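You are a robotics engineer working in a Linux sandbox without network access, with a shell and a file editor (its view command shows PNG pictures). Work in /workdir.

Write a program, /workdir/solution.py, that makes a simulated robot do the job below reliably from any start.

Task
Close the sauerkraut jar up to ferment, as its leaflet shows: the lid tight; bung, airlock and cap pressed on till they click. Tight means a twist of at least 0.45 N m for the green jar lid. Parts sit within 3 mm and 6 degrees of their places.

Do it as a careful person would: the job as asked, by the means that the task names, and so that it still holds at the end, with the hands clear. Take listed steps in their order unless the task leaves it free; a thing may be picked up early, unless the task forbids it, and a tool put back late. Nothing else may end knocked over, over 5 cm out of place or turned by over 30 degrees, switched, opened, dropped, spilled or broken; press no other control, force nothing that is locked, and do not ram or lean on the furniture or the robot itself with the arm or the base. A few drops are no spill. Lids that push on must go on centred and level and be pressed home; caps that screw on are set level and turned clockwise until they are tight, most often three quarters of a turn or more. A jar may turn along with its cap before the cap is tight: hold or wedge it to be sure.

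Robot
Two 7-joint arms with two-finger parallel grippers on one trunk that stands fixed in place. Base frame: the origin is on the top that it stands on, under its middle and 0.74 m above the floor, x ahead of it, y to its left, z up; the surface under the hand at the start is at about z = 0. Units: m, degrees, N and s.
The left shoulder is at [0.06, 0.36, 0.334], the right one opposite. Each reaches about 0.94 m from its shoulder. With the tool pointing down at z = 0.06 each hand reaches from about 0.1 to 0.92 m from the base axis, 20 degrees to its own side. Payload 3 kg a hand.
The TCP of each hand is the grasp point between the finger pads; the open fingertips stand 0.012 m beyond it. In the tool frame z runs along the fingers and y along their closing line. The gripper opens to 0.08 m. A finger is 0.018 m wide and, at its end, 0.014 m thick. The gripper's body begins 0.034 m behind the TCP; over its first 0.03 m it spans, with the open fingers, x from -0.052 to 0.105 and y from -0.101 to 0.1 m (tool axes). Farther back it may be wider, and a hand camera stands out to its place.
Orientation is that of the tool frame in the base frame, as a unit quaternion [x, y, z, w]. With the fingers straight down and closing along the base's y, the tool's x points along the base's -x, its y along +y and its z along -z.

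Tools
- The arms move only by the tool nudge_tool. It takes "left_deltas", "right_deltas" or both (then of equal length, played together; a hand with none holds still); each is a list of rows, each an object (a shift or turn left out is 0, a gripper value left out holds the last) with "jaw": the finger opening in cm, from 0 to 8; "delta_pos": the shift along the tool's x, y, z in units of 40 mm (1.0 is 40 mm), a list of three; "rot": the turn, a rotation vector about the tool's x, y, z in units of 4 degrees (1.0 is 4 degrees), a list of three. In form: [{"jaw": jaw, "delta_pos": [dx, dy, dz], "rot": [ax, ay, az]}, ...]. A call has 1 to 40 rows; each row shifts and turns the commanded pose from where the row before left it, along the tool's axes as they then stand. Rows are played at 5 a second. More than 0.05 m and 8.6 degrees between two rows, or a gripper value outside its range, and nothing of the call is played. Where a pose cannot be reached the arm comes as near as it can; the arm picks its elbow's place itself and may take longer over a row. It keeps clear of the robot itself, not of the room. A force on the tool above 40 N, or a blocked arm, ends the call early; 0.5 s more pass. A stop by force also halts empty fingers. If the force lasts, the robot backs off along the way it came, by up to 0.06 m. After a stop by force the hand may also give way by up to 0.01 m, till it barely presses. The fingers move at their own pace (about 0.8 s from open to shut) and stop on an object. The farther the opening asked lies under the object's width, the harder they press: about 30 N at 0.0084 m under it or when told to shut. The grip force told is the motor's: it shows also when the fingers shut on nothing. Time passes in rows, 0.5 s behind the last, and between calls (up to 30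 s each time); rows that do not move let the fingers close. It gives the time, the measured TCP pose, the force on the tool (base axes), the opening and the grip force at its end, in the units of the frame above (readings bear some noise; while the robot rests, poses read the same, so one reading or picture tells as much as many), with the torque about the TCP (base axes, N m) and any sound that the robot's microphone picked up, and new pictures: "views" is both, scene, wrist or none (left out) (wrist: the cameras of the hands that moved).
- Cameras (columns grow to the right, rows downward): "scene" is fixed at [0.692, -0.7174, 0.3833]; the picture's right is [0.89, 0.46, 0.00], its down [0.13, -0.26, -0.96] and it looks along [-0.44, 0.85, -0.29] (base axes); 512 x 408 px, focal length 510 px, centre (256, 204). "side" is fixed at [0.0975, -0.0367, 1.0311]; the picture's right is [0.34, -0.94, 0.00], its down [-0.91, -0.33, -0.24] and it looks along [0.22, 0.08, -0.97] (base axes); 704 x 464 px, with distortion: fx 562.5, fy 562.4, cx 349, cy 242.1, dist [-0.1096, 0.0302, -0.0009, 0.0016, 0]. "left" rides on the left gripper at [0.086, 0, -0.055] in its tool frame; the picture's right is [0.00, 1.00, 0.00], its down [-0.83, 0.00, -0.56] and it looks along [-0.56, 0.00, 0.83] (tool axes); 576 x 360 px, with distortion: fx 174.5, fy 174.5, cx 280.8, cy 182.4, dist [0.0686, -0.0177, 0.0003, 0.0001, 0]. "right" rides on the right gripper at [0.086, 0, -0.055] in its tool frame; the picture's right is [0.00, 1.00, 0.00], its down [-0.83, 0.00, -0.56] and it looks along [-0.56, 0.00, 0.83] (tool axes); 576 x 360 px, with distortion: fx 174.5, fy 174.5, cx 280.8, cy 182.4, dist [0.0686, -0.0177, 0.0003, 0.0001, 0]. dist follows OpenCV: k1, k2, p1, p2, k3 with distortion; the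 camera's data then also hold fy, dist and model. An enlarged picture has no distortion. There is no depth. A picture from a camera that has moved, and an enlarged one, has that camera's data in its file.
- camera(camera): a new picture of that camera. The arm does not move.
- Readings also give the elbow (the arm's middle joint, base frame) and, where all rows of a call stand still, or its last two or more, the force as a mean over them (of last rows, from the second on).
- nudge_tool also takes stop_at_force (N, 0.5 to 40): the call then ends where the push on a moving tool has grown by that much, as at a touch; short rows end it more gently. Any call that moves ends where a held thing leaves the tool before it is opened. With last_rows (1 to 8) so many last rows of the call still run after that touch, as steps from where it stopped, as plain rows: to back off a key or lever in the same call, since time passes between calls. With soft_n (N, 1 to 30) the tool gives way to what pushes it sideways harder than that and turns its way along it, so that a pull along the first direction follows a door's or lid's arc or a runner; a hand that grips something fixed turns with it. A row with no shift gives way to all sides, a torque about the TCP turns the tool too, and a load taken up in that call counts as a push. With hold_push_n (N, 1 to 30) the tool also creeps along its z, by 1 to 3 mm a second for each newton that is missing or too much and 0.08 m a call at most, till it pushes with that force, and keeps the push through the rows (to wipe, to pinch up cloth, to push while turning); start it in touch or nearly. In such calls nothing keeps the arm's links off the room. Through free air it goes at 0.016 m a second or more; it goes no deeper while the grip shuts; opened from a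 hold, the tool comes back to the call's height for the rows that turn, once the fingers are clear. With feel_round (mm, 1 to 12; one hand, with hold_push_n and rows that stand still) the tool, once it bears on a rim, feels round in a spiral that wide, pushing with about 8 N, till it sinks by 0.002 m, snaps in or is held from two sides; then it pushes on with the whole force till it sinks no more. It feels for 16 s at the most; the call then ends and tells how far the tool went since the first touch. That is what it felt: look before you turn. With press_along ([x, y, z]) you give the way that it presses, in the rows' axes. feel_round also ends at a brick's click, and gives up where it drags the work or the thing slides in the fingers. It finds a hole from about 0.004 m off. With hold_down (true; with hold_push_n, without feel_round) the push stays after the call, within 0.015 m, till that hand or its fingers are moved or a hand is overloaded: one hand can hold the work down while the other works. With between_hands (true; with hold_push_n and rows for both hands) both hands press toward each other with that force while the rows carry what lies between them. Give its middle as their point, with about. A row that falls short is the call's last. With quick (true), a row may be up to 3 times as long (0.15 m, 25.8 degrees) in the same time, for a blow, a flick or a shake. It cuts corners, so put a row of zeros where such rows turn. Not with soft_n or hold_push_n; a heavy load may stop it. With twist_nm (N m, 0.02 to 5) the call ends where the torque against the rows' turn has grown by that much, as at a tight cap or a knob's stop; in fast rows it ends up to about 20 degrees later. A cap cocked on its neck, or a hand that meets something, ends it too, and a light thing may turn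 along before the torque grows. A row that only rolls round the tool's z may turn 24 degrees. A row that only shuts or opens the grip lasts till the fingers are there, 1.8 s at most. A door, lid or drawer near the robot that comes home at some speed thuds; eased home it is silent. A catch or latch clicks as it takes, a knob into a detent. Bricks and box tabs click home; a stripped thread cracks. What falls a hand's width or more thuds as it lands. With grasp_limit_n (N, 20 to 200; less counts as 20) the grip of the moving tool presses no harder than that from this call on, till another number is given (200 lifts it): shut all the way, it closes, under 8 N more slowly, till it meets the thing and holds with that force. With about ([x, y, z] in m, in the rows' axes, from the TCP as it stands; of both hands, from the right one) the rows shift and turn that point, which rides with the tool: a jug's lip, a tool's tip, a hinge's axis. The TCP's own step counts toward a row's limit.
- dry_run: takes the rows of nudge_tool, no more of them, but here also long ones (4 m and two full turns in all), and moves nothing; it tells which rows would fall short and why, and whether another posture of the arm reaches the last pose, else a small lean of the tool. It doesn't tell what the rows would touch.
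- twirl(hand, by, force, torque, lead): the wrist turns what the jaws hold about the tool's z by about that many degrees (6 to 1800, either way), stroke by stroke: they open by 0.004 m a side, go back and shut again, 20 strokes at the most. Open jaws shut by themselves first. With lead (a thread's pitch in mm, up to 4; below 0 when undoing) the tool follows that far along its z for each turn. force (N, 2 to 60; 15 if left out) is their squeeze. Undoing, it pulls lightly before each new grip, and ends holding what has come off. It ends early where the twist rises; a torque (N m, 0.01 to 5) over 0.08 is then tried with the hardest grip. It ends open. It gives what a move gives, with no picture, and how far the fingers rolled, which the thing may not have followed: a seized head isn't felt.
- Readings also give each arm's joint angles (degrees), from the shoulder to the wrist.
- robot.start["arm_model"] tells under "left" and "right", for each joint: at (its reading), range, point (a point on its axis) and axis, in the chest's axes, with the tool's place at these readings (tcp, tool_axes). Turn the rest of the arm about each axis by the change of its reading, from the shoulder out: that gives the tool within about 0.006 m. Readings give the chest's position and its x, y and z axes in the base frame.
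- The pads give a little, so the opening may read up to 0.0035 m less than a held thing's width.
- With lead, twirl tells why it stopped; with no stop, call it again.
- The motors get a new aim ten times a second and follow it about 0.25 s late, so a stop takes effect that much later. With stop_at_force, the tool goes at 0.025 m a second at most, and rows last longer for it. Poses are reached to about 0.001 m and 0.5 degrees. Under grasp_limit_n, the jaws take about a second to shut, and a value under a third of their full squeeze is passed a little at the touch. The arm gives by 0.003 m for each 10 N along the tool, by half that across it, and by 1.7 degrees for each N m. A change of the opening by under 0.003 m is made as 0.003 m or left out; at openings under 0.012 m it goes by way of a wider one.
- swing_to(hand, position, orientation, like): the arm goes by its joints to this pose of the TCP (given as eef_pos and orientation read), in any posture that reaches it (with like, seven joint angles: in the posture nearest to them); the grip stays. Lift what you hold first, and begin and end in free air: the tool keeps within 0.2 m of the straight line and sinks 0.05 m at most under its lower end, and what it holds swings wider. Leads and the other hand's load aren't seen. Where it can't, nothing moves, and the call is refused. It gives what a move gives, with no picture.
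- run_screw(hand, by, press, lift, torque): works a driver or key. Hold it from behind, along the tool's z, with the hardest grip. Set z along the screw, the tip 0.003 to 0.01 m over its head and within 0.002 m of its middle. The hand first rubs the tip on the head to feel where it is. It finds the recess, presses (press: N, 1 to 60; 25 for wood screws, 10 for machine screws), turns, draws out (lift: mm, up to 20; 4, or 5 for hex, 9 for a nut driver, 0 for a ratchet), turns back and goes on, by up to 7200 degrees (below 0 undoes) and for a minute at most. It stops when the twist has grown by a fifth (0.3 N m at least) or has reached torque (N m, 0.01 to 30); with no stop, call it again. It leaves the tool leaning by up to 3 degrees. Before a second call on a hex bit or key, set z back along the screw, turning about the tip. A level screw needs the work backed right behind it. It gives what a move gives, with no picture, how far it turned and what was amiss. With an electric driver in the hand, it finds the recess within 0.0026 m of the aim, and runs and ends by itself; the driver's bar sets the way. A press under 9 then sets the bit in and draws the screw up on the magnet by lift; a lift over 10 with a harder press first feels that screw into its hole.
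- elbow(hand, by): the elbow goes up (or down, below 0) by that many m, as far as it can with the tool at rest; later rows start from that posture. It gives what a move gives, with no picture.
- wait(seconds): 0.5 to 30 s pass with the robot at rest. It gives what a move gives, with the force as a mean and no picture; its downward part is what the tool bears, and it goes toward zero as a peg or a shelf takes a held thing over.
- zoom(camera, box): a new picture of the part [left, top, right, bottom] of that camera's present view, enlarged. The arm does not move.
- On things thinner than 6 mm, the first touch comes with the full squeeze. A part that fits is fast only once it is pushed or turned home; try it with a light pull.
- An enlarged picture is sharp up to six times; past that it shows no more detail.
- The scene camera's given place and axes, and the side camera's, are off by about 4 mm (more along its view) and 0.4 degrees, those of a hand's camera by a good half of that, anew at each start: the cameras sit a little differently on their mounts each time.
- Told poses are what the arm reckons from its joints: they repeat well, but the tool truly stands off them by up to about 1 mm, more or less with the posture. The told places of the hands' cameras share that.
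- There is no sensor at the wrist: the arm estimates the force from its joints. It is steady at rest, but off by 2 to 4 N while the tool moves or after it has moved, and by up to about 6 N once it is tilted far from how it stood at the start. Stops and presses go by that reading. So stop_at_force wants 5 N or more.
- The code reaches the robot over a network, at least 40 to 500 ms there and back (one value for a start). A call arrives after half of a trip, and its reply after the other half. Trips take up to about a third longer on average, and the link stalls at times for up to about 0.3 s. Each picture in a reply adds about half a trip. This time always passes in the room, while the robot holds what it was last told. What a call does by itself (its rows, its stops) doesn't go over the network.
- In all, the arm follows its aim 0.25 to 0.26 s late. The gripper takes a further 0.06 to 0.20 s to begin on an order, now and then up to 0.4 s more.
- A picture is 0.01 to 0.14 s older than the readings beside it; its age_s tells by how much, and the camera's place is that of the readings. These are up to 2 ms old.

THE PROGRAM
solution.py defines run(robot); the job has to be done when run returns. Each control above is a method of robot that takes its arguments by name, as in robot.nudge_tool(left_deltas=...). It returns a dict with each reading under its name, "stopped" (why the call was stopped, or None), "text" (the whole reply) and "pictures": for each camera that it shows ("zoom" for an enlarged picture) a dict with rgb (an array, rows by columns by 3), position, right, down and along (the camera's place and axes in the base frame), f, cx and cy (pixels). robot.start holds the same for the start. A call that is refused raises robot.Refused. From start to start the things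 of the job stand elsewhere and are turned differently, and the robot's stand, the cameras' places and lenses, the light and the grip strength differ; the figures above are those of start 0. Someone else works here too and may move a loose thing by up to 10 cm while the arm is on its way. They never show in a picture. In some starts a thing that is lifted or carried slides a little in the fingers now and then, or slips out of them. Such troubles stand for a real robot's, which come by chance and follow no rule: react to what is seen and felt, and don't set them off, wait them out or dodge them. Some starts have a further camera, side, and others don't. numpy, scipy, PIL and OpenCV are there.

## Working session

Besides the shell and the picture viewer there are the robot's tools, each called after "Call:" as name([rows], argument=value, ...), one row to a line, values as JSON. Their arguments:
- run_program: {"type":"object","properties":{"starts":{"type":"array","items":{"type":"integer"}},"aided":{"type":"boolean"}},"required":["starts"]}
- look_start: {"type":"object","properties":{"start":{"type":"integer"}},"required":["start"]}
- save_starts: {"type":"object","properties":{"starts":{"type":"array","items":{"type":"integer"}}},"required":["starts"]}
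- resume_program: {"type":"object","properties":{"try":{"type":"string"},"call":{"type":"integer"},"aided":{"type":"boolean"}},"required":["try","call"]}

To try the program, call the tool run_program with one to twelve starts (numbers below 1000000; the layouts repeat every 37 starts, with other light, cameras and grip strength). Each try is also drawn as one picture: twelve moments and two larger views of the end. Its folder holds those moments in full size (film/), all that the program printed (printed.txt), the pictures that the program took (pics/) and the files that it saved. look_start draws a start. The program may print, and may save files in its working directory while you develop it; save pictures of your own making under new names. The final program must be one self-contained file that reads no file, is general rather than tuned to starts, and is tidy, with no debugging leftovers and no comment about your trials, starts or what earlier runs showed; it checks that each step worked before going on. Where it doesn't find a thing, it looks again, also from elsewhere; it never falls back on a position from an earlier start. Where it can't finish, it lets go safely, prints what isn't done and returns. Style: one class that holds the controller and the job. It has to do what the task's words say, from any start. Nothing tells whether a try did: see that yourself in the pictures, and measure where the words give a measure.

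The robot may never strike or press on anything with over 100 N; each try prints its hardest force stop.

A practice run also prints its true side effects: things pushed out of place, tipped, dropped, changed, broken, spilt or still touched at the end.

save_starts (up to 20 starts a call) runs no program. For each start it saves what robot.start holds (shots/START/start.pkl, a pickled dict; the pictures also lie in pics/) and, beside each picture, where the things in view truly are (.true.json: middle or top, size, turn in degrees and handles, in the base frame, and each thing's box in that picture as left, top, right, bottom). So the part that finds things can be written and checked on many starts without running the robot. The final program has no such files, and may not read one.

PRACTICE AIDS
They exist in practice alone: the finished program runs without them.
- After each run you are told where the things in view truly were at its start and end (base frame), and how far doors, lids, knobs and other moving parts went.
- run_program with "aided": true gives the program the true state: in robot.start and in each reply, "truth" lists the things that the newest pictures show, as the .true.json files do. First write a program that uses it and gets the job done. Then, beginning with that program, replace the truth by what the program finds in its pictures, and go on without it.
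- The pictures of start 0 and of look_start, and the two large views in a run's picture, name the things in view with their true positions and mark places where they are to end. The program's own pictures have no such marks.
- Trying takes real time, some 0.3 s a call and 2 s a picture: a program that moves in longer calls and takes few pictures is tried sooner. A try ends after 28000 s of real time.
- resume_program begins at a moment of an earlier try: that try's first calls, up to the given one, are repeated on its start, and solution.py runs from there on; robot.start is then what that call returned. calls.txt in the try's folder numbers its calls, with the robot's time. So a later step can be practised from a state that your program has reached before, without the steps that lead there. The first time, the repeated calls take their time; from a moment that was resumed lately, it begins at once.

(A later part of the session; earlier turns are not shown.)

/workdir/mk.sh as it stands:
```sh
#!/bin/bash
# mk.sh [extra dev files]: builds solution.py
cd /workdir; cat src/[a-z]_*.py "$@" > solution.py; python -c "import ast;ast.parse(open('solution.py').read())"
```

Call:
resume_program(try="079_start42", call=205, aided=true)

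```text
start 42: the program ran to its end; ended at 305 s after 19 calls; force stops 0; side effects: kraut lid is still touched; picture: runs/080_start42/film.png
truly, at the start (base frame, m): sauerkraut jar middle [0.341, 0.025, 0.059], turned -91.0 degrees; cabbage guard middle [0.258, 0.362, 0.027], turned 163.0 degrees; stoneware weight middle [0.242, 0.204, 0.024], turned 170.0 degrees; jar seal middle [0.418, 0.346, 0.015], turned -23.0 degrees; airlock bell middle [0.422, -0.287, 0.01], turned -3.0 degrees; green jar lid middle [0.405, 0.168, 0.028], turned -96.0 degrees; rubber bung middle [0.442, -0.097, 0.013], turned 112.0 degrees; airlock body middle [0.277, -0.09, 0.018], turned 101.0 degrees; airlock cap middle [0.269, -0.237, 0.014], turned 132.0 degrees; fermenting jar leaflet middle [0.623, -0.027, 0.133], turned -89.0 degrees; airlock board middle [0.355, -0.19, 0.017], turned -90.0 degrees; jar parts board middle [0.352, 0.234, 0.005], turned -96.0 degrees
truly, at the end (base frame, m): sauerkraut jar middle [0.343, 0.025, 0.059], turned -96.0 degrees; cabbage guard middle [0.343, 0.024, 0.097], turned 138.0 degrees; stoneware weight middle [0.343, 0.025, 0.098], turned -160.0 degrees; jar seal middle [0.343, 0.024, 0.117], turned -68.0 degrees; airlock bell middle [0.422, -0.287, 0.01], turned -3.0 degrees; green jar lid middle [0.343, 0.025, 0.123], turned 75.0 degrees; rubber bung middle [0.442, -0.097, 0.013], turned 112.0 degrees; airlock body middle [0.277, -0.09, 0.018], turned 101.0 degrees; airlock cap middle [0.269, -0.237, 0.014], turned 132.0 degrees; jar parts board middle [0.352, 0.234, 0.005], turned -96.0 degrees; airlock board middle [0.355, -0.19, 0.017], turned -90.0 degrees; fermenting jar leaflet middle [0.623, -0.027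, 0.133], turned -89.0 degrees
jar -92 rel 187 [0.35, 0.27, 0.7] [-0.2  1.7 21.4]
0.72 [-0.8  0.5 24.2] jar -93 rel 187 chest position: [-0.0001, 0.0, 0.3338] None -130.5
0.71 [-0.6  0.8 23.4] jar -93 rel 187 chest position: [-0.0001, 0.0, 0.3338] None -131.2
0.68 [ 1.5 -1.1 22.6] jar -93 rel 189 chest position: [-0.0001, 0.0, 0.3338] None -132.3
0.74 [ 0.6 -0.2 23.4] jar -93 rel 189 chest position: [-0.0001, 0.0, 0.3338] None -132.7
0.86 [ 0.6  0.1 22.9] jar -94 rel 189 chest position: [-0.0001, 0.0, 0.3338] None -133.2
0.79 [ 1.2 -0.2 23.1] jar -95 rel 189 chest position: [-0.0001, 0.0, 0.3338] None -134.8
0.88 [ 1.7 -0.6 22.9] jar -95 rel 189 chest position: [-0.0001, 0.0, 0.3338] None -134.9
0.9 [ 1.5  0.7 26.4] jar -96 rel 189 chest position: [-0.0001, 0.0, 0.3338] None -136.0
[0.2, 0.54, 0.92]
```

```bash
cd /workdir; ./mk.sh; cp solution.py solution_clean1.py; wc -l solution.py; grep -n -E "pickle|open\(|truth|print\(|import " solution.py; awk 'length>100' solution.py | wc -l; python -m pyflakes solution.py 2>&1 | head
```

```text
1611 solution.py
8:from types import SimpleNamespace
10:import cv2
11:import numpy as np
12:from scipy.sparse.csgraph import dijkstra
13:from scipy.spatial import ConvexHull
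14:from scipy.spatial.distance import cdist
15:from scipy.spatial.transform import Rotation
1604:            print(f'Not done: {", ".join(to_do)}; {mishap}.')
1607:            print('The hands could not be taken away.')
0
python3.13: No module named pyflakes
```

Call:
run_program(starts=[100,101,102,103,104,105,106,107,108,109,110,111])

```text
start 100: the program ran to its end; ended at 488 s after 357 calls; force stops 0; side effects: none; picture: runs/081_start100/film.png
truly, at the start (base frame, m): sauerkraut jar middle [0.406, -0.017, 0.059], turned -177.0 degrees; cabbage guard middle [0.261, 0.362, 0.027], turned -168.0 degrees; stoneware weight middle [0.284, 0.217, 0.024], turned -18.0 degrees; jar seal middle [0.442, 0.337, 0.015], turned -24.0 degrees; airlock bell middle [0.416, -0.138, 0.027], turned 177.0 degrees; green jar lid middle [0.434, 0.194, 0.028], turned -93.0 degrees; rubber bung middle [0.346, -0.169, 0.022], turned 153.0 degrees; airlock body middle [0.434, -0.267, 0.027], turned 80.0 degrees; airlock cap middle [0.339, -0.26, 0.016], turned -110.0 degrees; fermenting jar leaflet middle [0.639, -0.036, 0.133], turned -90.0 degrees; airlock board middle [0.371, -0.189, 0.017], turned -97.0 degrees; jar parts board middle [0.377, 0.258, 0.005], turned -93.0 degrees
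truly, at the end (base frame, m): sauerkraut jar middle [0.406, -0.017, 0.059], turned -177.0 degrees; cabbage guard middle [0.406, -0.017, 0.097], turned 177.0 degrees; stoneware weight middle [0.405, -0.018, 0.098], turned -169.0 degrees; jar seal middle [0.406, -0.017, 0.117], turned -64.0 degrees; airlock bell middle [0.406, -0.017, 0.182], turned -155.0 degrees; green jar lid middle [0.406, -0.017, 0.123], turned 42.0 degrees; rubber bung middle [0.406, -0.017, 0.141], turned -172.0 degrees; airlock body middle [0.406, -0.017, 0.172], turned 128.0 degrees; airlock cap middle [0.406, -0.017, 0.207], turned 63.0 degrees

start 101: the program ran to its end; ended at 528 s after 375 calls; force stops 0; side effects: none; picture: runs/081_start101/film.png
truly, at the start (base frame, m): sauerkraut jar middle [0.302, 0.001, 0.059], turned 166.0 degrees; cabbage guard middle [0.411, 0.411, 0.018], turned 116.0 degrees; stoneware weight middle [0.295, 0.221, 0.024], turned -23.0 degrees; jar seal middle [0.43, 0.29, 0.015], turned -90.0 degrees; airlock bell middle [0.262, -0.267, 0.018], turned -177.0 degrees; green jar lid middle [0.43, 0.165, 0.028], turned -90.0 degrees; rubber bung middle [0.375, -0.151, 0.022], turned 45.0 degrees; airlock body middle [0.456, -0.127, 0.021], turned -23.0 degrees; airlock cap middle [0.282, -0.193, 0.016], turned 21.0 degrees; fermenting jar leaflet middle [0.628, -0.005, 0.133], turned -92.0 degrees; jar parts board middle [0.37, 0.225, 0.005], turned -90.0 degrees; airlock board middle [0.355, -0.19, 0.017], turned -90.0 degrees
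truly, at the end (base frame, m): sauerkraut jar middle [0.302, 0.001, 0.059], turned 165.0 degrees; cabbage guard middle [0.302, 0.002, 0.097], turned -7.0 degrees; stoneware weight middle [0.303, 0.001, 0.098], turned 143.0 degrees; jar seal middle [0.302, 0.0, 0.117], turned -147.0 degrees; airlock bell middle [0.302, 0.001, 0.182], turned 138.0 degrees; green jar lid middle [0.302, 0.001, 0.123], turned 64.0 degrees; rubber bung middle [0.302, 0.001, 0.141], turned 73.0 degrees; airlock body middle [0.302, 0.001, 0.172], turned -41.0 degrees; airlock cap middle [0.302, 0.001, 0.207], turned 146.0 degrees

start 102: the program ran to its end; ended at 645 s after 413 calls; force stops 0; side effects: none; picture: runs/081_start102/film.png
truly, at the start (base frame, m): sauerkraut jar middle [0.274, -0.04, 0.059], turned -107.0 degrees; cabbage guard middle [0.227, 0.305, 0.027], turned 159.0 degrees; stoneware weight middle [0.148, 0.152, 0.024], turned -10.0 degrees; jar seal middle [0.366, 0.311, 0.014], turned -8.0 degrees; airlock bell middle [0.346, -0.238, 0.018], turned 86.0 degrees; green jar lid middle [0.274, 0.158, 0.028], turned 20.0 degrees; rubber bung middle [0.347, -0.329, 0.013], turned 99.0 degrees; airlock body middle [0.316, -0.118, 0.018], turned 79.0 degrees; airlock cap middle [0.162, -0.16, 0.014], turned 157.0 degrees; fermenting jar leaflet middle [0.527, -0.042, 0.133], turned -90.0 degrees; jar parts board middle [0.266, 0.192, 0.005], turned -98.0 degrees; airlock board middle [0.233, -0.235, 0.017], turned -99.0 degrees
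truly, at the end (base frame, m): sauerkraut jar middle [0.273, -0.041, 0.059], turned -108.0 degrees; cabbage guard middle [0.274, -0.04, 0.097], turned -179.0 degrees; stoneware weight middle [0.274, -0.04, 0.098], turned -26.0 degrees; jar seal middle [0.273, -0.041, 0.117], turned -89.0 degrees; airlock bell middle [0.272, -0.041, 0.182], turned -51.0 degrees; green jar lid middle [0.273, -0.041, 0.123], turned -169.0 degrees; rubber bung middle [0.273, -0.041, 0.141], turned -1.0 degrees; airlock body middle [0.273, -0.041, 0.172], turned -107.0 degrees; airlock cap middle [0.273, -0.041, 0.207], turned 177.0 degrees

start 103: the program ran to its end; ended at 733 s after 461 calls; force stops 0; side effects: none; picture: runs/081_start103/film.png
truly, at the start (base frame, m): sauerkraut jar middle [0.349, 0.097, 0.059], turned -14.0 degrees; cabbage guard middle [0.292, 0.472, 0.023], turned 81.0 degrees; stoneware weight middle [0.252, 0.349, 0.024], turned -16.0 degrees; jar seal middle [0.487, 0.458, 0.011], turned -8.0 degrees; airlock bell middle [0.271, 0.015, 0.01], turned 21.0 degrees; green jar lid middle [0.425, 0.314, 0.028], turned 160.0 degrees; rubber bung middle [0.298, -0.079, 0.022], turned 150.0 degrees; airlock body middle [0.416, -0.168, 0.026], turned -51.0 degrees; airlock cap middle [0.275, -0.158, 0.013], turned 52.0 degrees; fermenting jar leaflet middle [0.63, 0.172, 0.133], turned -93.0 degrees; airlock board middle [0.355, -0.09, 0.017], turned -90.0 degrees; jar parts board middle [0.37, 0.325, 0.005], turned -90.0 degrees
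truly, at the end (base frame, m): sauerkraut jar middle [0.349, 0.097, 0.059], turned -18.0 degrees; cabbage guard middle [0.349, 0.097, 0.097], turned 145.0 degrees; stoneware weight middle [0.348, 0.098, 0.098], turned -70.0 degrees; jar seal middle [0.35, 0.097, 0.117], turned -95.0 degrees; airlock bell middle [0.35, 0.097, 0.182], turned 97.0 degrees; green jar lid middle [0.349, 0.097, 0.123], turned -80.0 degrees; rubber bung middle [0.349, 0.097, 0.141], turned 164.0 degrees; airlock body middle [0.349, 0.097, 0.172], turned -47.0 degrees; airlock cap middle [0.349, 0.097, 0.207], turned -11.0 degrees

start 104: the program ran to its end; ended at 833 s after 429 calls; force stops 0; side effects: none; picture: runs/081_start104/film.png
truly, at the start (base frame, m): sauerkraut jar middle [0.333, 0.046, 0.059], turned -77.0 degrees; cabbage guard middle [0.24, 0.314, 0.025], turned -92.0 degrees; stoneware weight middle [0.312, 0.212, 0.024], turned -88.0 degrees; jar seal middle [0.499, 0.4, 0.011], turned -63.0 degrees; airlock bell middle [0.383, -0.03, 0.01], turned 4.0 degrees; green jar lid middle [0.437, 0.217, 0.028], turned -88.0 degrees; rubber bung middle [0.319, -0.14, 0.022], turned 52.0 degrees; airlock body middle [0.385, -0.343, 0.018], turned 86.0 degrees; airlock cap middle [0.283, -0.225, 0.012], turned -40.0 degrees; fermenting jar leaflet middle [0.633, 0.053, 0.133], turned -88.0 degrees; jar parts board middle [0.375, 0.276, 0.005], turned -88.0 degrees; airlock board middle [0.355, -0.14, 0.017], turned -90.0 degrees
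truly, at the end (base frame, m): sauerkraut jar middle [0.334, 0.046, 0.059], turned -104.0 degrees; cabbage guard middle [0.333, 0.046, 0.097], turned -75.0 degrees; stoneware weight middle [0.333, 0.047, 0.098], turned 90.0 degrees; jar seal middle [0.333, 0.045, 0.117], turned 160.0 degrees; airlock bell middle [0.334, 0.046, 0.182], turned -131.0 degrees; green jar lid middle [0.334, 0.046, 0.123], turned 38.0 degrees; rubber bung middle [0.334, 0.046, 0.142], turned 83.0 degrees; airlock body middle [0.334, 0.045, 0.172], turned -31.0 degrees; airlock cap middle [0.334, 0.045, 0.207], turned -130.0 degrees

start 105: the program ran to its end; ended at 541 s after 375 calls; force stops 0; side effects: none; picture: runs/081_start105/film.png
truly, at the start (base frame, m): sauerkraut jar middle [0.286, 0.112, 0.059], turned -82.0 degrees; cabbage guard middle [0.238, 0.432, 0.027], turned -64.0 degrees; stoneware weight middle [0.27, 0.324, 0.024], turned -81.0 degrees; jar seal middle [0.362, 0.462, 0.015], turned -97.0 degrees; airlock bell middle [0.402, -0.211, 0.01], turned -147.0 degrees; green jar lid middle [0.397, 0.302, 0.028], turned 7.0 degrees; rubber bung middle [0.32, -0.1, 0.022], turned -121.0 degrees; airlock body middle [0.309, 0.041, 0.018], turned -114.0 degrees; airlock cap middle [0.361, -0.024, 0.013], turned 134.0 degrees; fermenting jar leaflet middle [0.578, 0.079, 0.133], turned -89.0 degrees; airlock board middle [0.32, -0.109, 0.017], turned -96.0 degrees; jar parts board middle [0.306, 0.344, 0.005], turned -84.0 degrees
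truly, at the end (base frame, m): sauerkraut jar middle [0.286, 0.112, 0.059], turned -83.0 degrees; cabbage guard middle [0.286, 0.112, 0.097], turned -81.0 degrees; stoneware weight middle [0.286, 0.112, 0.098], turned -122.0 degrees; jar seal middle [0.287, 0.113, 0.117], turned -124.0 degrees; airlock bell middle [0.286, 0.113, 0.182], turned 12.0 degrees; green jar lid middle [0.286, 0.112, 0.123], turned 168.0 degrees; rubber bung middle [0.286, 0.112, 0.142], turned -100.0 degrees; airlock body middle [0.286, 0.112, 0.172], turned 59.0 degrees; airlock cap middle [0.286, 0.113, 0.207], turned 137.0 degrees

start 106: the program ran to its end; ended at 673 s after 375 calls; force stops 0; side effects: none; picture: runs/081_start106/film.png
truly, at the start (base frame, m): sauerkraut jar middle [0.322, 0.072, 0.059], turned -179.0 degrees; cabbage guard middle [0.255, 0.323, 0.027], turned -121.0 degrees; stoneware weight middle [0.27, 0.221, 0.024], turned -90.0 degrees; jar seal middle [0.409, 0.388, 0.015], turned 151.0 degrees; airlock bell middle [0.317, -0.078, 0.027], turned 8.0 degrees; green jar lid middle [0.395, 0.222, 0.028], turned -90.0 degrees; rubber bung middle [0.429, -0.144, 0.013], turned 23.0 degrees; airlock body middle [0.287, -0.203, 0.027], turned 15.0 degrees; airlock cap middle [0.224, -0.207, 0.016], turned -77.0 degrees; fermenting jar leaflet middle [0.583, 0.005, 0.133], turned -89.0 degrees; jar parts board middle [0.335, 0.283, 0.005], turned -90.0 degrees; airlock board middle [0.294, -0.15, 0.017], turned -98.0 degrees
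truly, at the end (base frame, m): sauerkraut jar middle [0.32, 0.071, 0.059], turned 177.0 degrees; cabbage guard middle [0.322, 0.07, 0.097], turned -123.0 degrees; stoneware weight middle [0.323, 0.07, 0.098], turned 88.0 degrees; jar seal middle [0.321, 0.07, 0.117], turned 68.0 degrees; airlock bell middle [0.321, 0.071, 0.182], turned 47.0 degrees; green jar lid middle [0.32, 0.071, 0.123], turned 69.0 degrees; rubber bung middle [0.32, 0.071, 0.141], turned 52.0 degrees; airlock body middle [0.32, 0.071, 0.172], turned -40.0 degrees; airlock cap middle [0.32, 0.071, 0.207], turned -130.0 degrees

start 107: the program ran to its end; ended at 718 s after 453 calls; force stops 0; side effects: none; picture: runs/081_start107/film.png
truly, at the start (base frame, m): sauerkraut jar middle [0.261, 0.05, 0.059], turned 64.0 degrees; cabbage guard middle [0.231, 0.396, 0.027], turned -13.0 degrees; stoneware weight middle [0.216, 0.295, 0.024], turned -93.0 degrees; jar seal middle [0.412, 0.413, 0.015], turned 156.0 degrees; airlock bell middle [0.215, -0.138, 0.018], turned -110.0 degrees; green jar lid middle [0.394, 0.253, 0.028], turned -90.0 degrees; rubber bung middle [0.316, -0.143, 0.022], turned 173.0 degrees; airlock body middle [0.397, -0.215, 0.026], turned -31.0 degrees; airlock cap middle [0.376, -0.066, 0.012], turned -69.0 degrees; fermenting jar leaflet middle [0.584, 0.102, 0.133], turned -90.0 degrees; jar parts board middle [0.334, 0.313, 0.005], turned -90.0 degrees; airlock board middle [0.314, -0.163, 0.017], turned -84.0 degrees
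truly, at the end (base frame, m): sauerkraut jar middle [0.262, 0.052, 0.059], turned 48.0 degrees; cabbage guard middle [0.262, 0.052, 0.097], turned -59.0 degrees; stoneware weight middle [0.262, 0.051, 0.098], turned -112.0 degrees; jar seal middle [0.262, 0.052, 0.117], turned 42.0 degrees; airlock bell middle [0.262, 0.052, 0.182], turned 39.0 degrees; green jar lid middle [0.262, 0.052, 0.123], turned 19.0 degrees; rubber bung middle [0.262, 0.052, 0.141], turned -63.0 degrees; airlock body middle [0.262, 0.052, 0.172], turned -30.0 degrees; airlock cap middle [0.262, 0.052, 0.207], turned -67.0 degrees

start 108: the program ran to its end; ended at 524 s after 371 calls; force stops 0; side effects: none; picture: runs/081_start108/film.png
truly, at the start (base frame, m): sauerkraut jar middle [0.34, 0.157, 0.059], turned 24.0 degrees; cabbage guard middle [0.191, 0.465, 0.025], turned 104.0 degrees; stoneware weight middle [0.223, 0.332, 0.024], turned -126.0 degrees; jar seal middle [0.404, 0.527, 0.011], turned -178.0 degrees; airlock bell middle [0.288, -0.05, 0.027], turned -16.0 degrees; green jar lid middle [0.363, 0.343, 0.028], turned -10.0 degrees; rubber bung middle [0.334, 0.026, 0.022], turned 49.0 degrees; airlock body middle [0.358, -0.052, 0.026], turned 18.0 degrees; airlock cap middle [0.317, -0.13, 0.013], turned -6.0 degrees; fermenting jar leaflet middle [0.576, 0.107, 0.133], turned -90.0 degrees; jar parts board middle [0.318, 0.377, 0.005], turned -94.0 degrees; airlock board middle [0.278, -0.032, 0.017], turned -105.0 degrees
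truly, at the end (base frame, m): sauerkraut jar middle [0.342, 0.159, 0.059], turned 17.0 degrees; cabbage guard middle [0.342, 0.159, 0.097], turned 23.0 degrees; stoneware weight middle [0.341, 0.158, 0.098], turned -174.0 degrees; jar seal middle [0.342, 0.159, 0.117], turned 118.0 degrees; airlock bell middle [0.341, 0.16, 0.182], turned 30.0 degrees; green jar lid middle [0.342, 0.159, 0.123], turned 165.0 degrees; rubber bung middle [0.342, 0.159, 0.141], turned 100.0 degrees; airlock body middle [0.341, 0.159, 0.172], turned -80.0 degrees; airlock cap middle [0.341, 0.159, 0.207], turned 5.0 degrees

start 109: the program ran to its end; ended at 591 s after 396 calls; force stops 0; side effects: none; picture: runs/081_start109/film.png
truly, at the start (base frame, m): sauerkraut jar middle [0.39, -0.03, 0.059], turned -88.0 degrees; cabbage guard middle [0.274, 0.363, 0.027], turned 16.0 degrees; stoneware weight middle [0.238, 0.203, 0.024], turned 122.0 degrees; jar seal middle [0.469, 0.322, 0.013], turned 138.0 degrees; airlock bell middle [0.378, -0.256, 0.027], turned -96.0 degrees; green jar lid middle [0.397, 0.171, 0.028], turned -95.0 degrees; rubber bung middle [0.268, -0.126, 0.013], turned -20.0 degrees; airlock body middle [0.341, -0.181, 0.027], turned 174.0 degrees; airlock cap middle [0.283, -0.233, 0.012], turned -175.0 degrees; fermenting jar leaflet middle [0.631, -0.012, 0.133], turned -89.0 degrees; airlock board middle [0.381, -0.205, 0.017], turned -102.0 degrees; jar parts board middle [0.343, 0.236, 0.005], turned -95.0 degrees
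truly, at the end (base frame, m): sauerkraut jar middle [0.389, -0.03, 0.059], turned -92.0 degrees; cabbage guard middle [0.39, -0.029, 0.097], turned 22.0 degrees; stoneware weight middle [0.39, -0.029, 0.098], turned 178.0 degrees; jar seal middle [0.389, -0.03, 0.117], turned 67.0 degrees; airlock bell middle [0.389, -0.03, 0.182], turned -51.0 degrees; green jar lid middle [0.389, -0.03, 0.123], turned 57.0 degrees; rubber bung middle [0.389, -0.03, 0.141], turned -25.0 degrees; airlock body middle [0.389, -0.03, 0.172], turned -86.0 degrees; airlock cap middle [0.389, -0.03, 0.207], turned -77.0 degrees

start 110: the program ran to its end; ended at 728 s after 463 calls; force stops 0; side effects: none; picture: runs/081_start110/film.png
truly, at the start (base frame, m): sauerkraut jar middle [0.421, 0.048, 0.059], turned -3.0 degrees; cabbage guard middle [0.253, 0.397, 0.027], turned -84.0 degrees; stoneware weight middle [0.228, 0.249, 0.021], turned 94.0 degrees; jar seal middle [0.514, 0.388, 0.011], turned -36.0 degrees; airlock bell middle [0.352, -0.157, 0.027], turned 151.0 degrees; green jar lid middle [0.349, 0.23, 0.028], turned 96.0 degrees; rubber bung middle [0.287, -0.046, 0.013], turned 59.0 degrees; airlock body middle [0.559, -0.228, 0.018], turned -9.0 degrees; airlock cap middle [0.291, -0.22, 0.016], turned -164.0 degrees; fermenting jar leaflet middle [0.618, 0.066, 0.133], turned -87.0 degrees; jar parts board middle [0.366, 0.286, 0.005], turned -92.0 degrees; airlock board middle [0.352, -0.168, 0.017], turned -86.0 degrees
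truly, at the end (base frame, m): sauerkraut jar middle [0.422, 0.046, 0.059], turned -30.0 degrees; cabbage guard middle [0.421, 0.045, 0.097], turned -93.0 degrees; stoneware weight middle [0.42, 0.046, 0.098], turned -9.0 degrees; jar seal middle [0.423, 0.046, 0.117], turned -149.0 degrees; airlock bell middle [0.422, 0.047, 0.182], turned -165.0 degrees; green jar lid middle [0.422, 0.046, 0.123], turned -132.0 degrees; rubber bung middle [0.422, 0.046, 0.141], turned 70.0 degrees; airlock body middle [0.422, 0.046, 0.172], turned 119.0 degrees; airlock cap middle [0.422, 0.046, 0.207], turned -10.0 degrees

start 111: the program ran to its end; ended at 554 s after 381 calls; force stops 0; side effects: none; picture: runs/081_start111/film.png
truly, at the start (base frame, m): sauerkraut jar middle [0.292, 0.011, 0.059], turned -55.0 degrees; cabbage guard middle [0.319, 0.4, 0.023], turned 99.0 degrees; stoneware weight middle [0.263, 0.258, 0.024], turned 61.0 degrees; jar seal middle [0.472, 0.357, 0.012], turned -106.0 degrees; airlock bell middle [0.319, -0.08, 0.01], turned 173.0 degrees; green jar lid middle [0.401, 0.204, 0.028], turned -136.0 degrees; rubber bung middle [0.376, -0.142, 0.022], turned 60.0 degrees; airlock body middle [0.384, -0.282, 0.024], turned -30.0 degrees; airlock cap middle [0.292, -0.272, 0.014], turned -176.0 degrees; fermenting jar leaflet middle [0.617, -0.019, 0.133], turned -97.0 degrees; jar parts board middle [0.346, 0.247, 0.005], turned -95.0 degrees; airlock board middle [0.355, -0.19, 0.017], turned -90.0 degrees
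truly, at the end (base frame, m): sauerkraut jar middle [0.292, 0.011, 0.059], turned -59.0 degrees; cabbage guard middle [0.293, 0.01, 0.097], turned 105.0 degrees; stoneware weight middle [0.293, 0.01, 0.098], turned 72.0 degrees; jar seal middle [0.293, 0.011, 0.117], turned -146.0 degrees; airlock bell middle [0.293, 0.012, 0.182], turned -68.0 degrees; green jar lid middle [0.292, 0.011, 0.123], turned 11.0 degrees; rubber bung middle [0.292, 0.011, 0.141], turned 87.0 degrees; airlock body middle [0.292, 0.011, 0.172], turned -53.0 degrees; airlock cap middle [0.292, 0.011, 0.207], turned 128.0 degrees
```

```bash
cd /workdir; for d in runs/081_*; do echo "$d: $(cat $d/printed.txt)"; done; ls runs/081_start104; sed -n 150,330p runs/081_start104/calls.txt | awk '{printf "%s:%s:%s ", $1,$2,substr($4,1,5)}'; echo; echo; sed -n 150,330p runs/081_start110/calls.txt | awk '{printf "%s:%s:%s ", $1,$2,substr($4,1,5)}'
```

```text
runs/081_start100: 
runs/081_start101: 
runs/081_start102: 
runs/081_start103: 
runs/081_start104: 
runs/081_start105: 
runs/081_start106: 
runs/081_start107: 
runs/081_start108: 
runs/081_start109: 
runs/081_start110: 
runs/081_start111: 
calls.txt
film
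film.png
pics
printed.txt
solution.py
150:278.5:nudge 151:279.9:nudge 152:281.4:nudge 153:282.8:nudge 154:284.2:nudge 155:286.2:nudge 156:287.8:nudge 157:289.2:nudge 158:291.3:swing 159:292.8:wait 160:293.3:zoom 161:297.0:swing 162:298.5:wait 163:299.0:zoom 164:300.8:nudge 165:303.7:nudge 166:306.5:nudge 167:308.5:nudge 168:310.5:nudge 169:312.1:swing 170:313.6:swing 171:315.2:wait 172:315.7:zoom 173:316.8:zoom 174:319.6:nudge 175:320.9:nudge 176:323.5:nudge 177:325.0:nudge 178:326.8:nudge 179:328.6:nudge 180:329.8:nudge 181:331.3:wait 182:331.9:zoom 183:332.9:zoom 184:336.1:swing 185:338.8:swing 186:341.6:swing 187:343.1:nudge 188:344.8:nudge 189:347.0:nudge 190:348.6:nudge 191:350.6:nudge 192:352.0:nudge 193:353.5:nudge 194:355.0:nudge 195:361.1:nudge 196:362.6:nudge 197:364.2:nudge 198:366.1:nudge 199:367.3:nudge 200:368.9:wait 201:369.4:zoom 202:370.4:zoom 203:373.6:swing 204:376.3:swing 205:378.9:swing 206:381.6:swing 207:384.2:swing 208:385.9:nudge 209:387.5:nudge 210:389.7:nudge 211:391.5:nudge 212:393.7:nudge 213:395.1:nudge 214:396.5:nudge 215:397.9:nudge 216:402.9:nudge 217:404.8:nudge 218:406.4:nudge 219:407.8:nudge 220:409.2:nudge 221:410.7:nudge 222:412.1:nudge 223:413.5:nudge 224:414.9:nudge 225:416.4:nudge 226:417.8:nudge 227:419.2:nudge 228:420.6:nudge 229:422.1:nudge 230:423.6:nudge 231:425.0:nudge 232:426.4:nudge 233:427.8:nudge 234:429.2:nudge 235:430.7:nudge 236:432.1:nudge 237:433.5:nudge 238:434.9:nudge 239:436.3:nudge 240:437.9:nudge 241:439.9:nudge 242:441.7:nudge 243:443.0:nudge 244:444.5:wait 245:445.0:zoom 246:445.9:zoom 247:449.1:swing 248:452.6:swing 249:455.3:swing 250:457.7:swing 251:459.3:wait 252:459.7:zoom 253:466.4:swing 254:467.8:wait 255:468.4:zoom 256:470.5:nudge 257:473.4:nudge 258:476.2:nudge 259:478.4:nudge 260:480.4:nudge 261:482.1:swing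 262:483.7:swing 263:485.2:wait 264:485.7:zoom 265:486.9:zoom 266:490.2:nudge 267:491.5:nudge 268:493.8:nudge 269:495.3:nudge 270:497.1:nudge 271:498.8:nudge 272:500.0:nudge 273:501.6:wait 274:502.1:zoom 275:503.0:zoom 276:505.4:nudge 277:508.1:nudge 278:510.6:nudge 279:512.0:nudge 280:513.5:nudge 281:515.0:nudge 282:516.4:nudge 283:517.9:nudge 284:519.3:nudge 285:521.3:nudge 286:522.9:nudge 287:525.0:nudge 288:527.4:swing 289:528.9:wait 290:529.5:zoom 291:535.1:swing 292:537.6:swing 293:539.2:wait 294:539.7:zoom 295:542.5:swing 296:545.0:swing 297:547.4:swing 298:549.0:wait 299:549.6:zoom 300:551.5:nudge 301:554.4:nudge 302:557.4:nudge 303:559.4:nudge 304:561.4:nudge 305:564.1:swing 306:565.8:swing 307:567.5:swing 308:569.4:swing 309:571.1:swing 310:572.8:swing 311:574.6:swing 312:576.1:wait 313:576.6:zoom 314:579.4:nudge 315:580.6:nudge 316:584.8:nudge 317:586.2:nudge 318:588.2:nudge 319:589.8:nudge 320:592.0:swing 321:594.0:swing 322:595.6:wait 323:596.1:zoom 324:597.0:zoom 325:599.3:nudge 326:601.9:nudge 327:604.5:nudge 328:605.9:nudge 329:607.4:nudge 330:608.8:nudge 

150:233.1:nudge 151:234.3:nudge 152:235.5:nudge 153:236.7:nudge 154:237.9:nudge 155:239.1:nudge 156:240.3:nudge 157:241.5:nudge 158:242.7:nudge 159:244.2:nudge 160:245.7:nudge 161:246.8:nudge 162:249.0:swing 163:251.1:swing 164:252.4:wait 165:252.7:zoom 166:256.2:swing 167:257.5:wait 168:257.8:zoom 169:259.3:nudge 170:261.9:nudge 171:264.5:nudge 172:266.2:nudge 173:268.0:nudge 174:269.4:swing 175:270.6:nudge 176:272.2:nudge 177:273.8:swing 178:275.1:wait 179:275.4:zoom 180:279.6:swing 181:280.9:wait 182:281.2:zoom 183:282.9:nudge 184:285.5:nudge 185:288.1:nudge 186:289.9:nudge 187:291.7:nudge 188:293.2:swing 189:295.4:swing 190:296.7:wait 191:297.0:zoom 192:297.9:zoom 193:300.9:nudge 194:301.9:nudge 195:304.1:nudge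 196:305.3:nudge 197:306.9:nudge 198:308.3:nudge 199:309.2:nudge 200:310.5:wait 201:310.8:zoom 202:311.4:zoom 203:314.2:swing 204:316.6:swing 205:319.0:swing 206:320.4:nudge 207:321.8:nudge 208:323.8:nudge 209:325.4:nudge 210:327.1:nudge 211:328.3:nudge 212:329.5:nudge 213:330.7:nudge 214:331.9:nudge 215:337.9:nudge 216:339.0:nudge 217:340.8:nudge 218:342.5:nudge 219:343.5:nudge 220:344.8:wait 221:345.1:zoom 222:345.6:zoom 223:348.5:swing 224:350.9:swing 225:353.3:swing 226:355.8:swing 227:358.2:swing 228:359.6:nudge 229:360.9:nudge 230:363.0:nudge 231:364.4:nudge 232:366.0:nudge 233:367.2:nudge 234:368.4:nudge 235:369.6:nudge 236:374.4:nudge 237:375.7:nudge 238:376.8:nudge 239:378.1:nudge 240:379.2:nudge 241:380.4:nudge 242:381.7:nudge 243:382.9:nudge 244:384.1:nudge 245:385.3:nudge 246:386.5:nudge 247:387.7:nudge 248:388.9:nudge 249:390.1:nudge 250:391.3:nudge 251:392.5:nudge 252:393.7:nudge 253:395.1:nudge 254:396.9:nudge 255:398.5:nudge 256:399.5:nudge 257:400.8:wait 258:401.1:zoom 259:401.6:zoom 260:404.3:swing 261:406.5:swing 262:407.9:nudge 263:409.3:nudge 264:411.3:nudge 265:412.7:nudge 266:414.5:nudge 267:415.7:nudge 268:416.9:nudge 269:418.1:nudge 270:419.3:nudge 271:420.5:nudge 272:421.7:nudge 273:422.9:nudge 274:424.1:nudge 275:425.3:nudge 276:426.4:nudge 277:427.6:nudge 278:428.8:nudge 279:430.0:nudge 280:431.2:nudge 281:432.4:nudge 282:433.6:nudge 283:434.8:nudge 284:436.2:nudge 285:438.0:nudge 286:439.6:nudge 287:440.6:nudge 288:441.9:wait 289:442.1:zoom 290:442.8:zoom 291:444.3:swing 292:445.5:nudge 293:446.9:nudge 294:449.0:nudge 295:450.9:nudge 296:452.8:nudge 297:454.0:nudge 298:455.2:nudge 299:456.4:nudge 300:457.6:nudge 301:458.8:nudge 302:460.1:nudge 303:461.3:nudge 304:462.4:nudge 305:463.6:nudge 306:465.0:nudge 307:466.8:nudge 308:468.4:nudge 309:469.4:nudge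 310:470.7:wait 311:471.0:zoom 312:471.6:zoom 313:474.3:swing 314:477.1:swing 315:479.8:swing 316:481.8:swing 317:484.4:swing 318:485.7:wait 319:486.0:zoom 320:493.2:swing 321:494.5:wait 322:494.8:zoom 323:496.5:nudge 324:499.1:nudge 325:501.7:nudge 326:503.9:nudge 327:505.7:nudge 328:507.5:swing 329:509.1:swing 330:510.4:wait 
```

View /workdir/runs/081_start104/film.png

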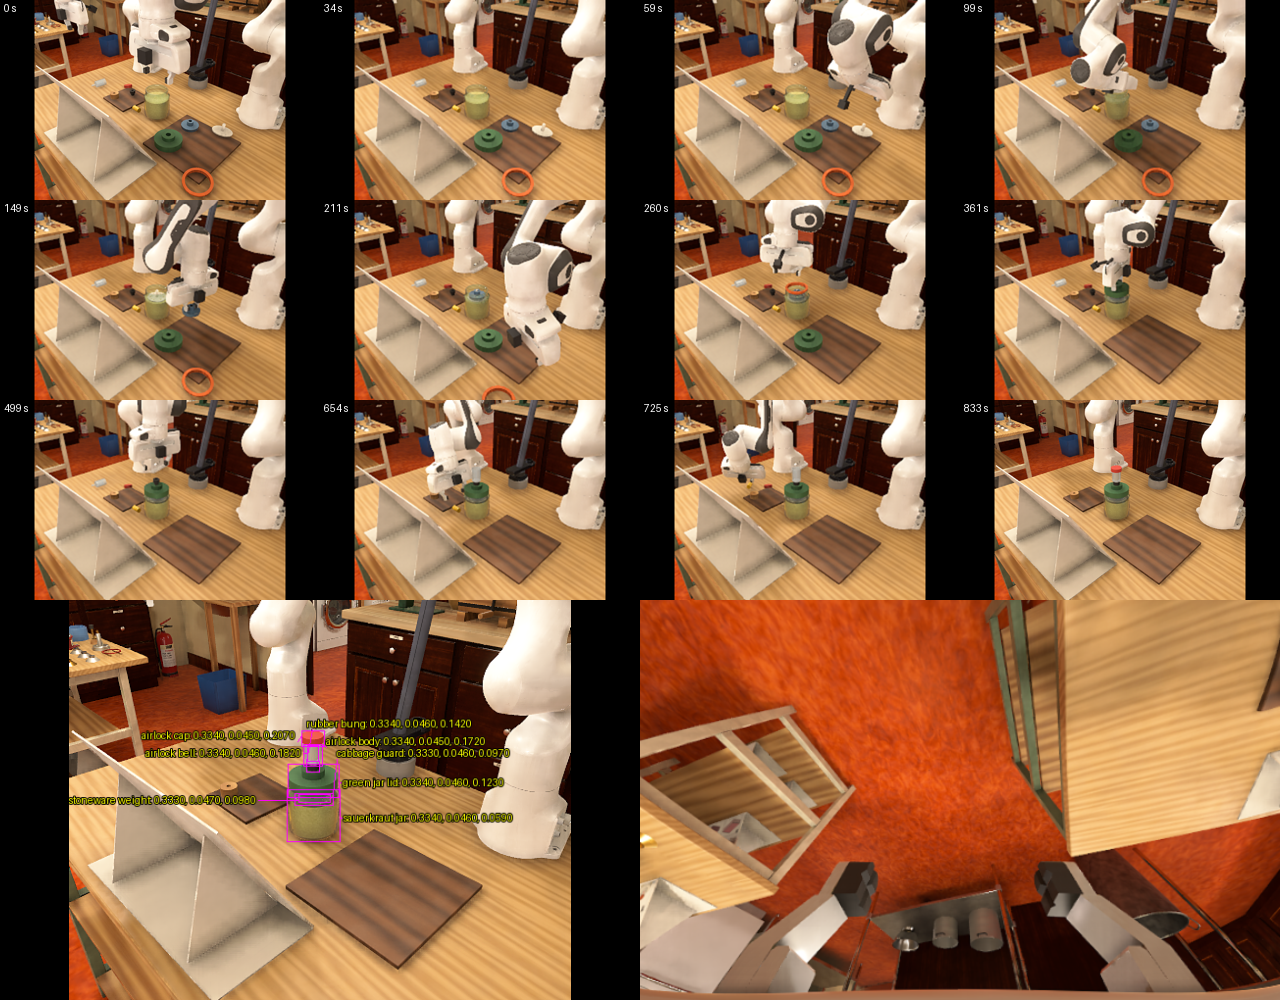

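```bash
cd /workdir; ./mk.sh dev/log.py
```

```text
(no output)
```

Call:
run_program(starts=[104,110,107,103], aided=true)

```text
start 104: the program ran to its end; ended at 842 s after 427 calls; force stops 0; side effects: none; picture: runs/082_start104/film.png
truly, at the start (base frame, m): sauerkraut jar middle [0.333, 0.046, 0.059], turned -77.0 degrees; cabbage guard middle [0.24, 0.314, 0.025], turned -92.0 degrees; stoneware weight middle [0.312, 0.212, 0.024], turned -88.0 degrees; jar seal middle [0.499, 0.4, 0.011], turned -63.0 degrees; airlock bell middle [0.383, -0.03, 0.01], turned 4.0 degrees; green jar lid middle [0.437, 0.217, 0.028], turned -88.0 degrees; rubber bung middle [0.319, -0.14, 0.022], turned 52.0 degrees; airlock body middle [0.385, -0.343, 0.018], turned 86.0 degrees; airlock cap middle [0.283, -0.225, 0.012], turned -40.0 degrees; fermenting jar leaflet middle [0.633, 0.053, 0.133], turned -88.0 degrees; jar parts board middle [0.375, 0.276, 0.005], turned -88.0 degrees; airlock board middle [0.355, -0.14, 0.017], turned -90.0 degrees
truly, at the end (base frame, m): sauerkraut jar middle [0.334, 0.043, 0.059], turned -81.0 degrees; cabbage guard middle [0.333, 0.044, 0.097], turned -74.0 degrees; stoneware weight middle [0.333, 0.044, 0.098], turned 105.0 degrees; jar seal middle [0.334, 0.043, 0.117], turned -109.0 degrees; airlock bell middle [0.332, 0.044, 0.182], turned 102.0 degrees; green jar lid middle [0.334, 0.043, 0.123], turned 35.0 degrees; rubber bung middle [0.334, 0.043, 0.141], turned 97.0 degrees; airlock body middle [0.334, 0.043, 0.172], turned -23.0 degrees; airlock cap middle [0.334, 0.043, 0.207], turned -26.0 degrees
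['the fingers did not close on the cap']

start 110: the program ran to its end; ended at 947 s after 598 calls; force stops 0; side effects: none; picture: runs/082_start110/film.png
truly, at the start (base frame, m): sauerkraut jar middle [0.421, 0.048, 0.059], turned -3.0 degrees; cabbage guard middle [0.253, 0.397, 0.027], turned -84.0 degrees; stoneware weight middle [0.228, 0.249, 0.021], turned 94.0 degrees; jar seal middle [0.514, 0.388, 0.011], turned -36.0 degrees; airlock bell middle [0.352, -0.157, 0.027], turned 151.0 degrees; green jar lid middle [0.349, 0.23, 0.028], turned 96.0 degrees; rubber bung middle [0.287, -0.046, 0.013], turned 59.0 degrees; airlock body middle [0.559, -0.228, 0.018], turned -9.0 degrees; airlock cap middle [0.291, -0.22, 0.016], turned -164.0 degrees; fermenting jar leaflet middle [0.618, 0.066, 0.133], turned -87.0 degrees; jar parts board middle [0.366, 0.286, 0.005], turned -92.0 degrees; airlock board middle [0.352, -0.168, 0.017], turned -86.0 degrees
truly, at the end (base frame, m): sauerkraut jar middle [0.423, 0.043, 0.059], turned -98.0 degrees; cabbage guard middle [0.421, 0.041, 0.097], turned -164.0 degrees; stoneware weight middle [0.422, 0.042, 0.098], turned -69.0 degrees; jar seal middle [0.423, 0.043, 0.117], turned 153.0 degrees; airlock bell middle [0.423, 0.042, 0.182], turned -164.0 degrees; green jar lid middle [0.423, 0.043, 0.123], turned -163.0 degrees; rubber bung middle [0.423, 0.043, 0.141], turned 6.0 degrees; airlock body middle [0.423, 0.043, 0.172], turned 110.0 degrees; airlock cap middle [0.423, 0.043, 0.207], turned -28.0 degrees
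['the lid has slipped out of the fingers', 'the fingers did not close on the bung']

start 107: the program ran to its end; ended at 620 s after 391 calls; force stops 0; side effects: none; picture: runs/082_start107/film.png
truly, at the start (base frame, m): sauerkraut jar middle [0.261, 0.05, 0.059], turned 64.0 degrees; cabbage guard middle [0.231, 0.396, 0.027], turned -13.0 degrees; stoneware weight middle [0.216, 0.295, 0.024], turned -93.0 degrees; jar seal middle [0.412, 0.413, 0.015], turned 156.0 degrees; airlock bell middle [0.215, -0.138, 0.018], turned -110.0 degrees; green jar lid middle [0.394, 0.253, 0.028], turned -90.0 degrees; rubber bung middle [0.316, -0.143, 0.022], turned 173.0 degrees; airlock body middle [0.397, -0.215, 0.026], turned -31.0 degrees; airlock cap middle [0.376, -0.066, 0.012], turned -69.0 degrees; fermenting jar leaflet middle [0.584, 0.102, 0.133], turned -90.0 degrees; jar parts board middle [0.334, 0.313, 0.005], turned -90.0 degrees; airlock board middle [0.314, -0.163, 0.017], turned -84.0 degrees
truly, at the end (base frame, m): sauerkraut jar middle [0.261, 0.049, 0.059], turned 61.0 degrees; cabbage guard middle [0.261, 0.049, 0.097], turned -88.0 degrees; stoneware weight middle [0.262, 0.049, 0.098], turned -86.0 degrees; jar seal middle [0.262, 0.049, 0.117], turned 87.0 degrees; airlock bell middle [0.261, 0.049, 0.182], turned 32.0 degrees; green jar lid middle [0.261, 0.049, 0.123], turned 30.0 degrees; rubber bung middle [0.261, 0.049, 0.141], turned -160.0 degrees; airlock body middle [0.261, 0.049, 0.172], turned -7.0 degrees; airlock cap middle [0.261, 0.049, 0.207], turned -65.0 degrees
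[]

start 103: the program ran to its end; ended at 626 s after 420 calls; force stops 0; side effects: none; picture: runs/082_start103/film.png
truly, at the start (base frame, m): sauerkraut jar middle [0.349, 0.097, 0.059], turned -14.0 degrees; cabbage guard middle [0.292, 0.472, 0.023], turned 81.0 degrees; stoneware weight middle [0.252, 0.349, 0.024], turned -16.0 degrees; jar seal middle [0.487, 0.458, 0.011], turned -8.0 degrees; airlock bell middle [0.271, 0.015, 0.01], turned 21.0 degrees; green jar lid middle [0.425, 0.314, 0.028], turned 160.0 degrees; rubber bung middle [0.298, -0.079, 0.022], turned 150.0 degrees; airlock body middle [0.416, -0.168, 0.026], turned -51.0 degrees; airlock cap middle [0.275, -0.158, 0.013], turned 52.0 degrees; fermenting jar leaflet middle [0.63, 0.172, 0.133], turned -93.0 degrees; airlock board middle [0.355, -0.09, 0.017], turned -90.0 degrees; jar parts board middle [0.37, 0.325, 0.005], turned -90.0 degrees
truly, at the end (base frame, m): sauerkraut jar middle [0.35, 0.097, 0.059], turned -20.0 degrees; cabbage guard middle [0.349, 0.096, 0.097], turned 150.0 degrees; stoneware weight middle [0.348, 0.097, 0.098], turned -98.0 degrees; jar seal middle [0.35, 0.097, 0.117], turned -121.0 degrees; airlock bell middle [0.35, 0.096, 0.182], turned 140.0 degrees; green jar lid middle [0.35, 0.097, 0.123], turned -110.0 degrees; rubber bung middle [0.35, 0.097, 0.141], turned 7.0 degrees; airlock body middle [0.35, 0.097, 0.172], turned -49.0 degrees; airlock cap middle [0.35, 0.097, 0.207], turned 9.0 degrees
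['the bung is not where it was']
```

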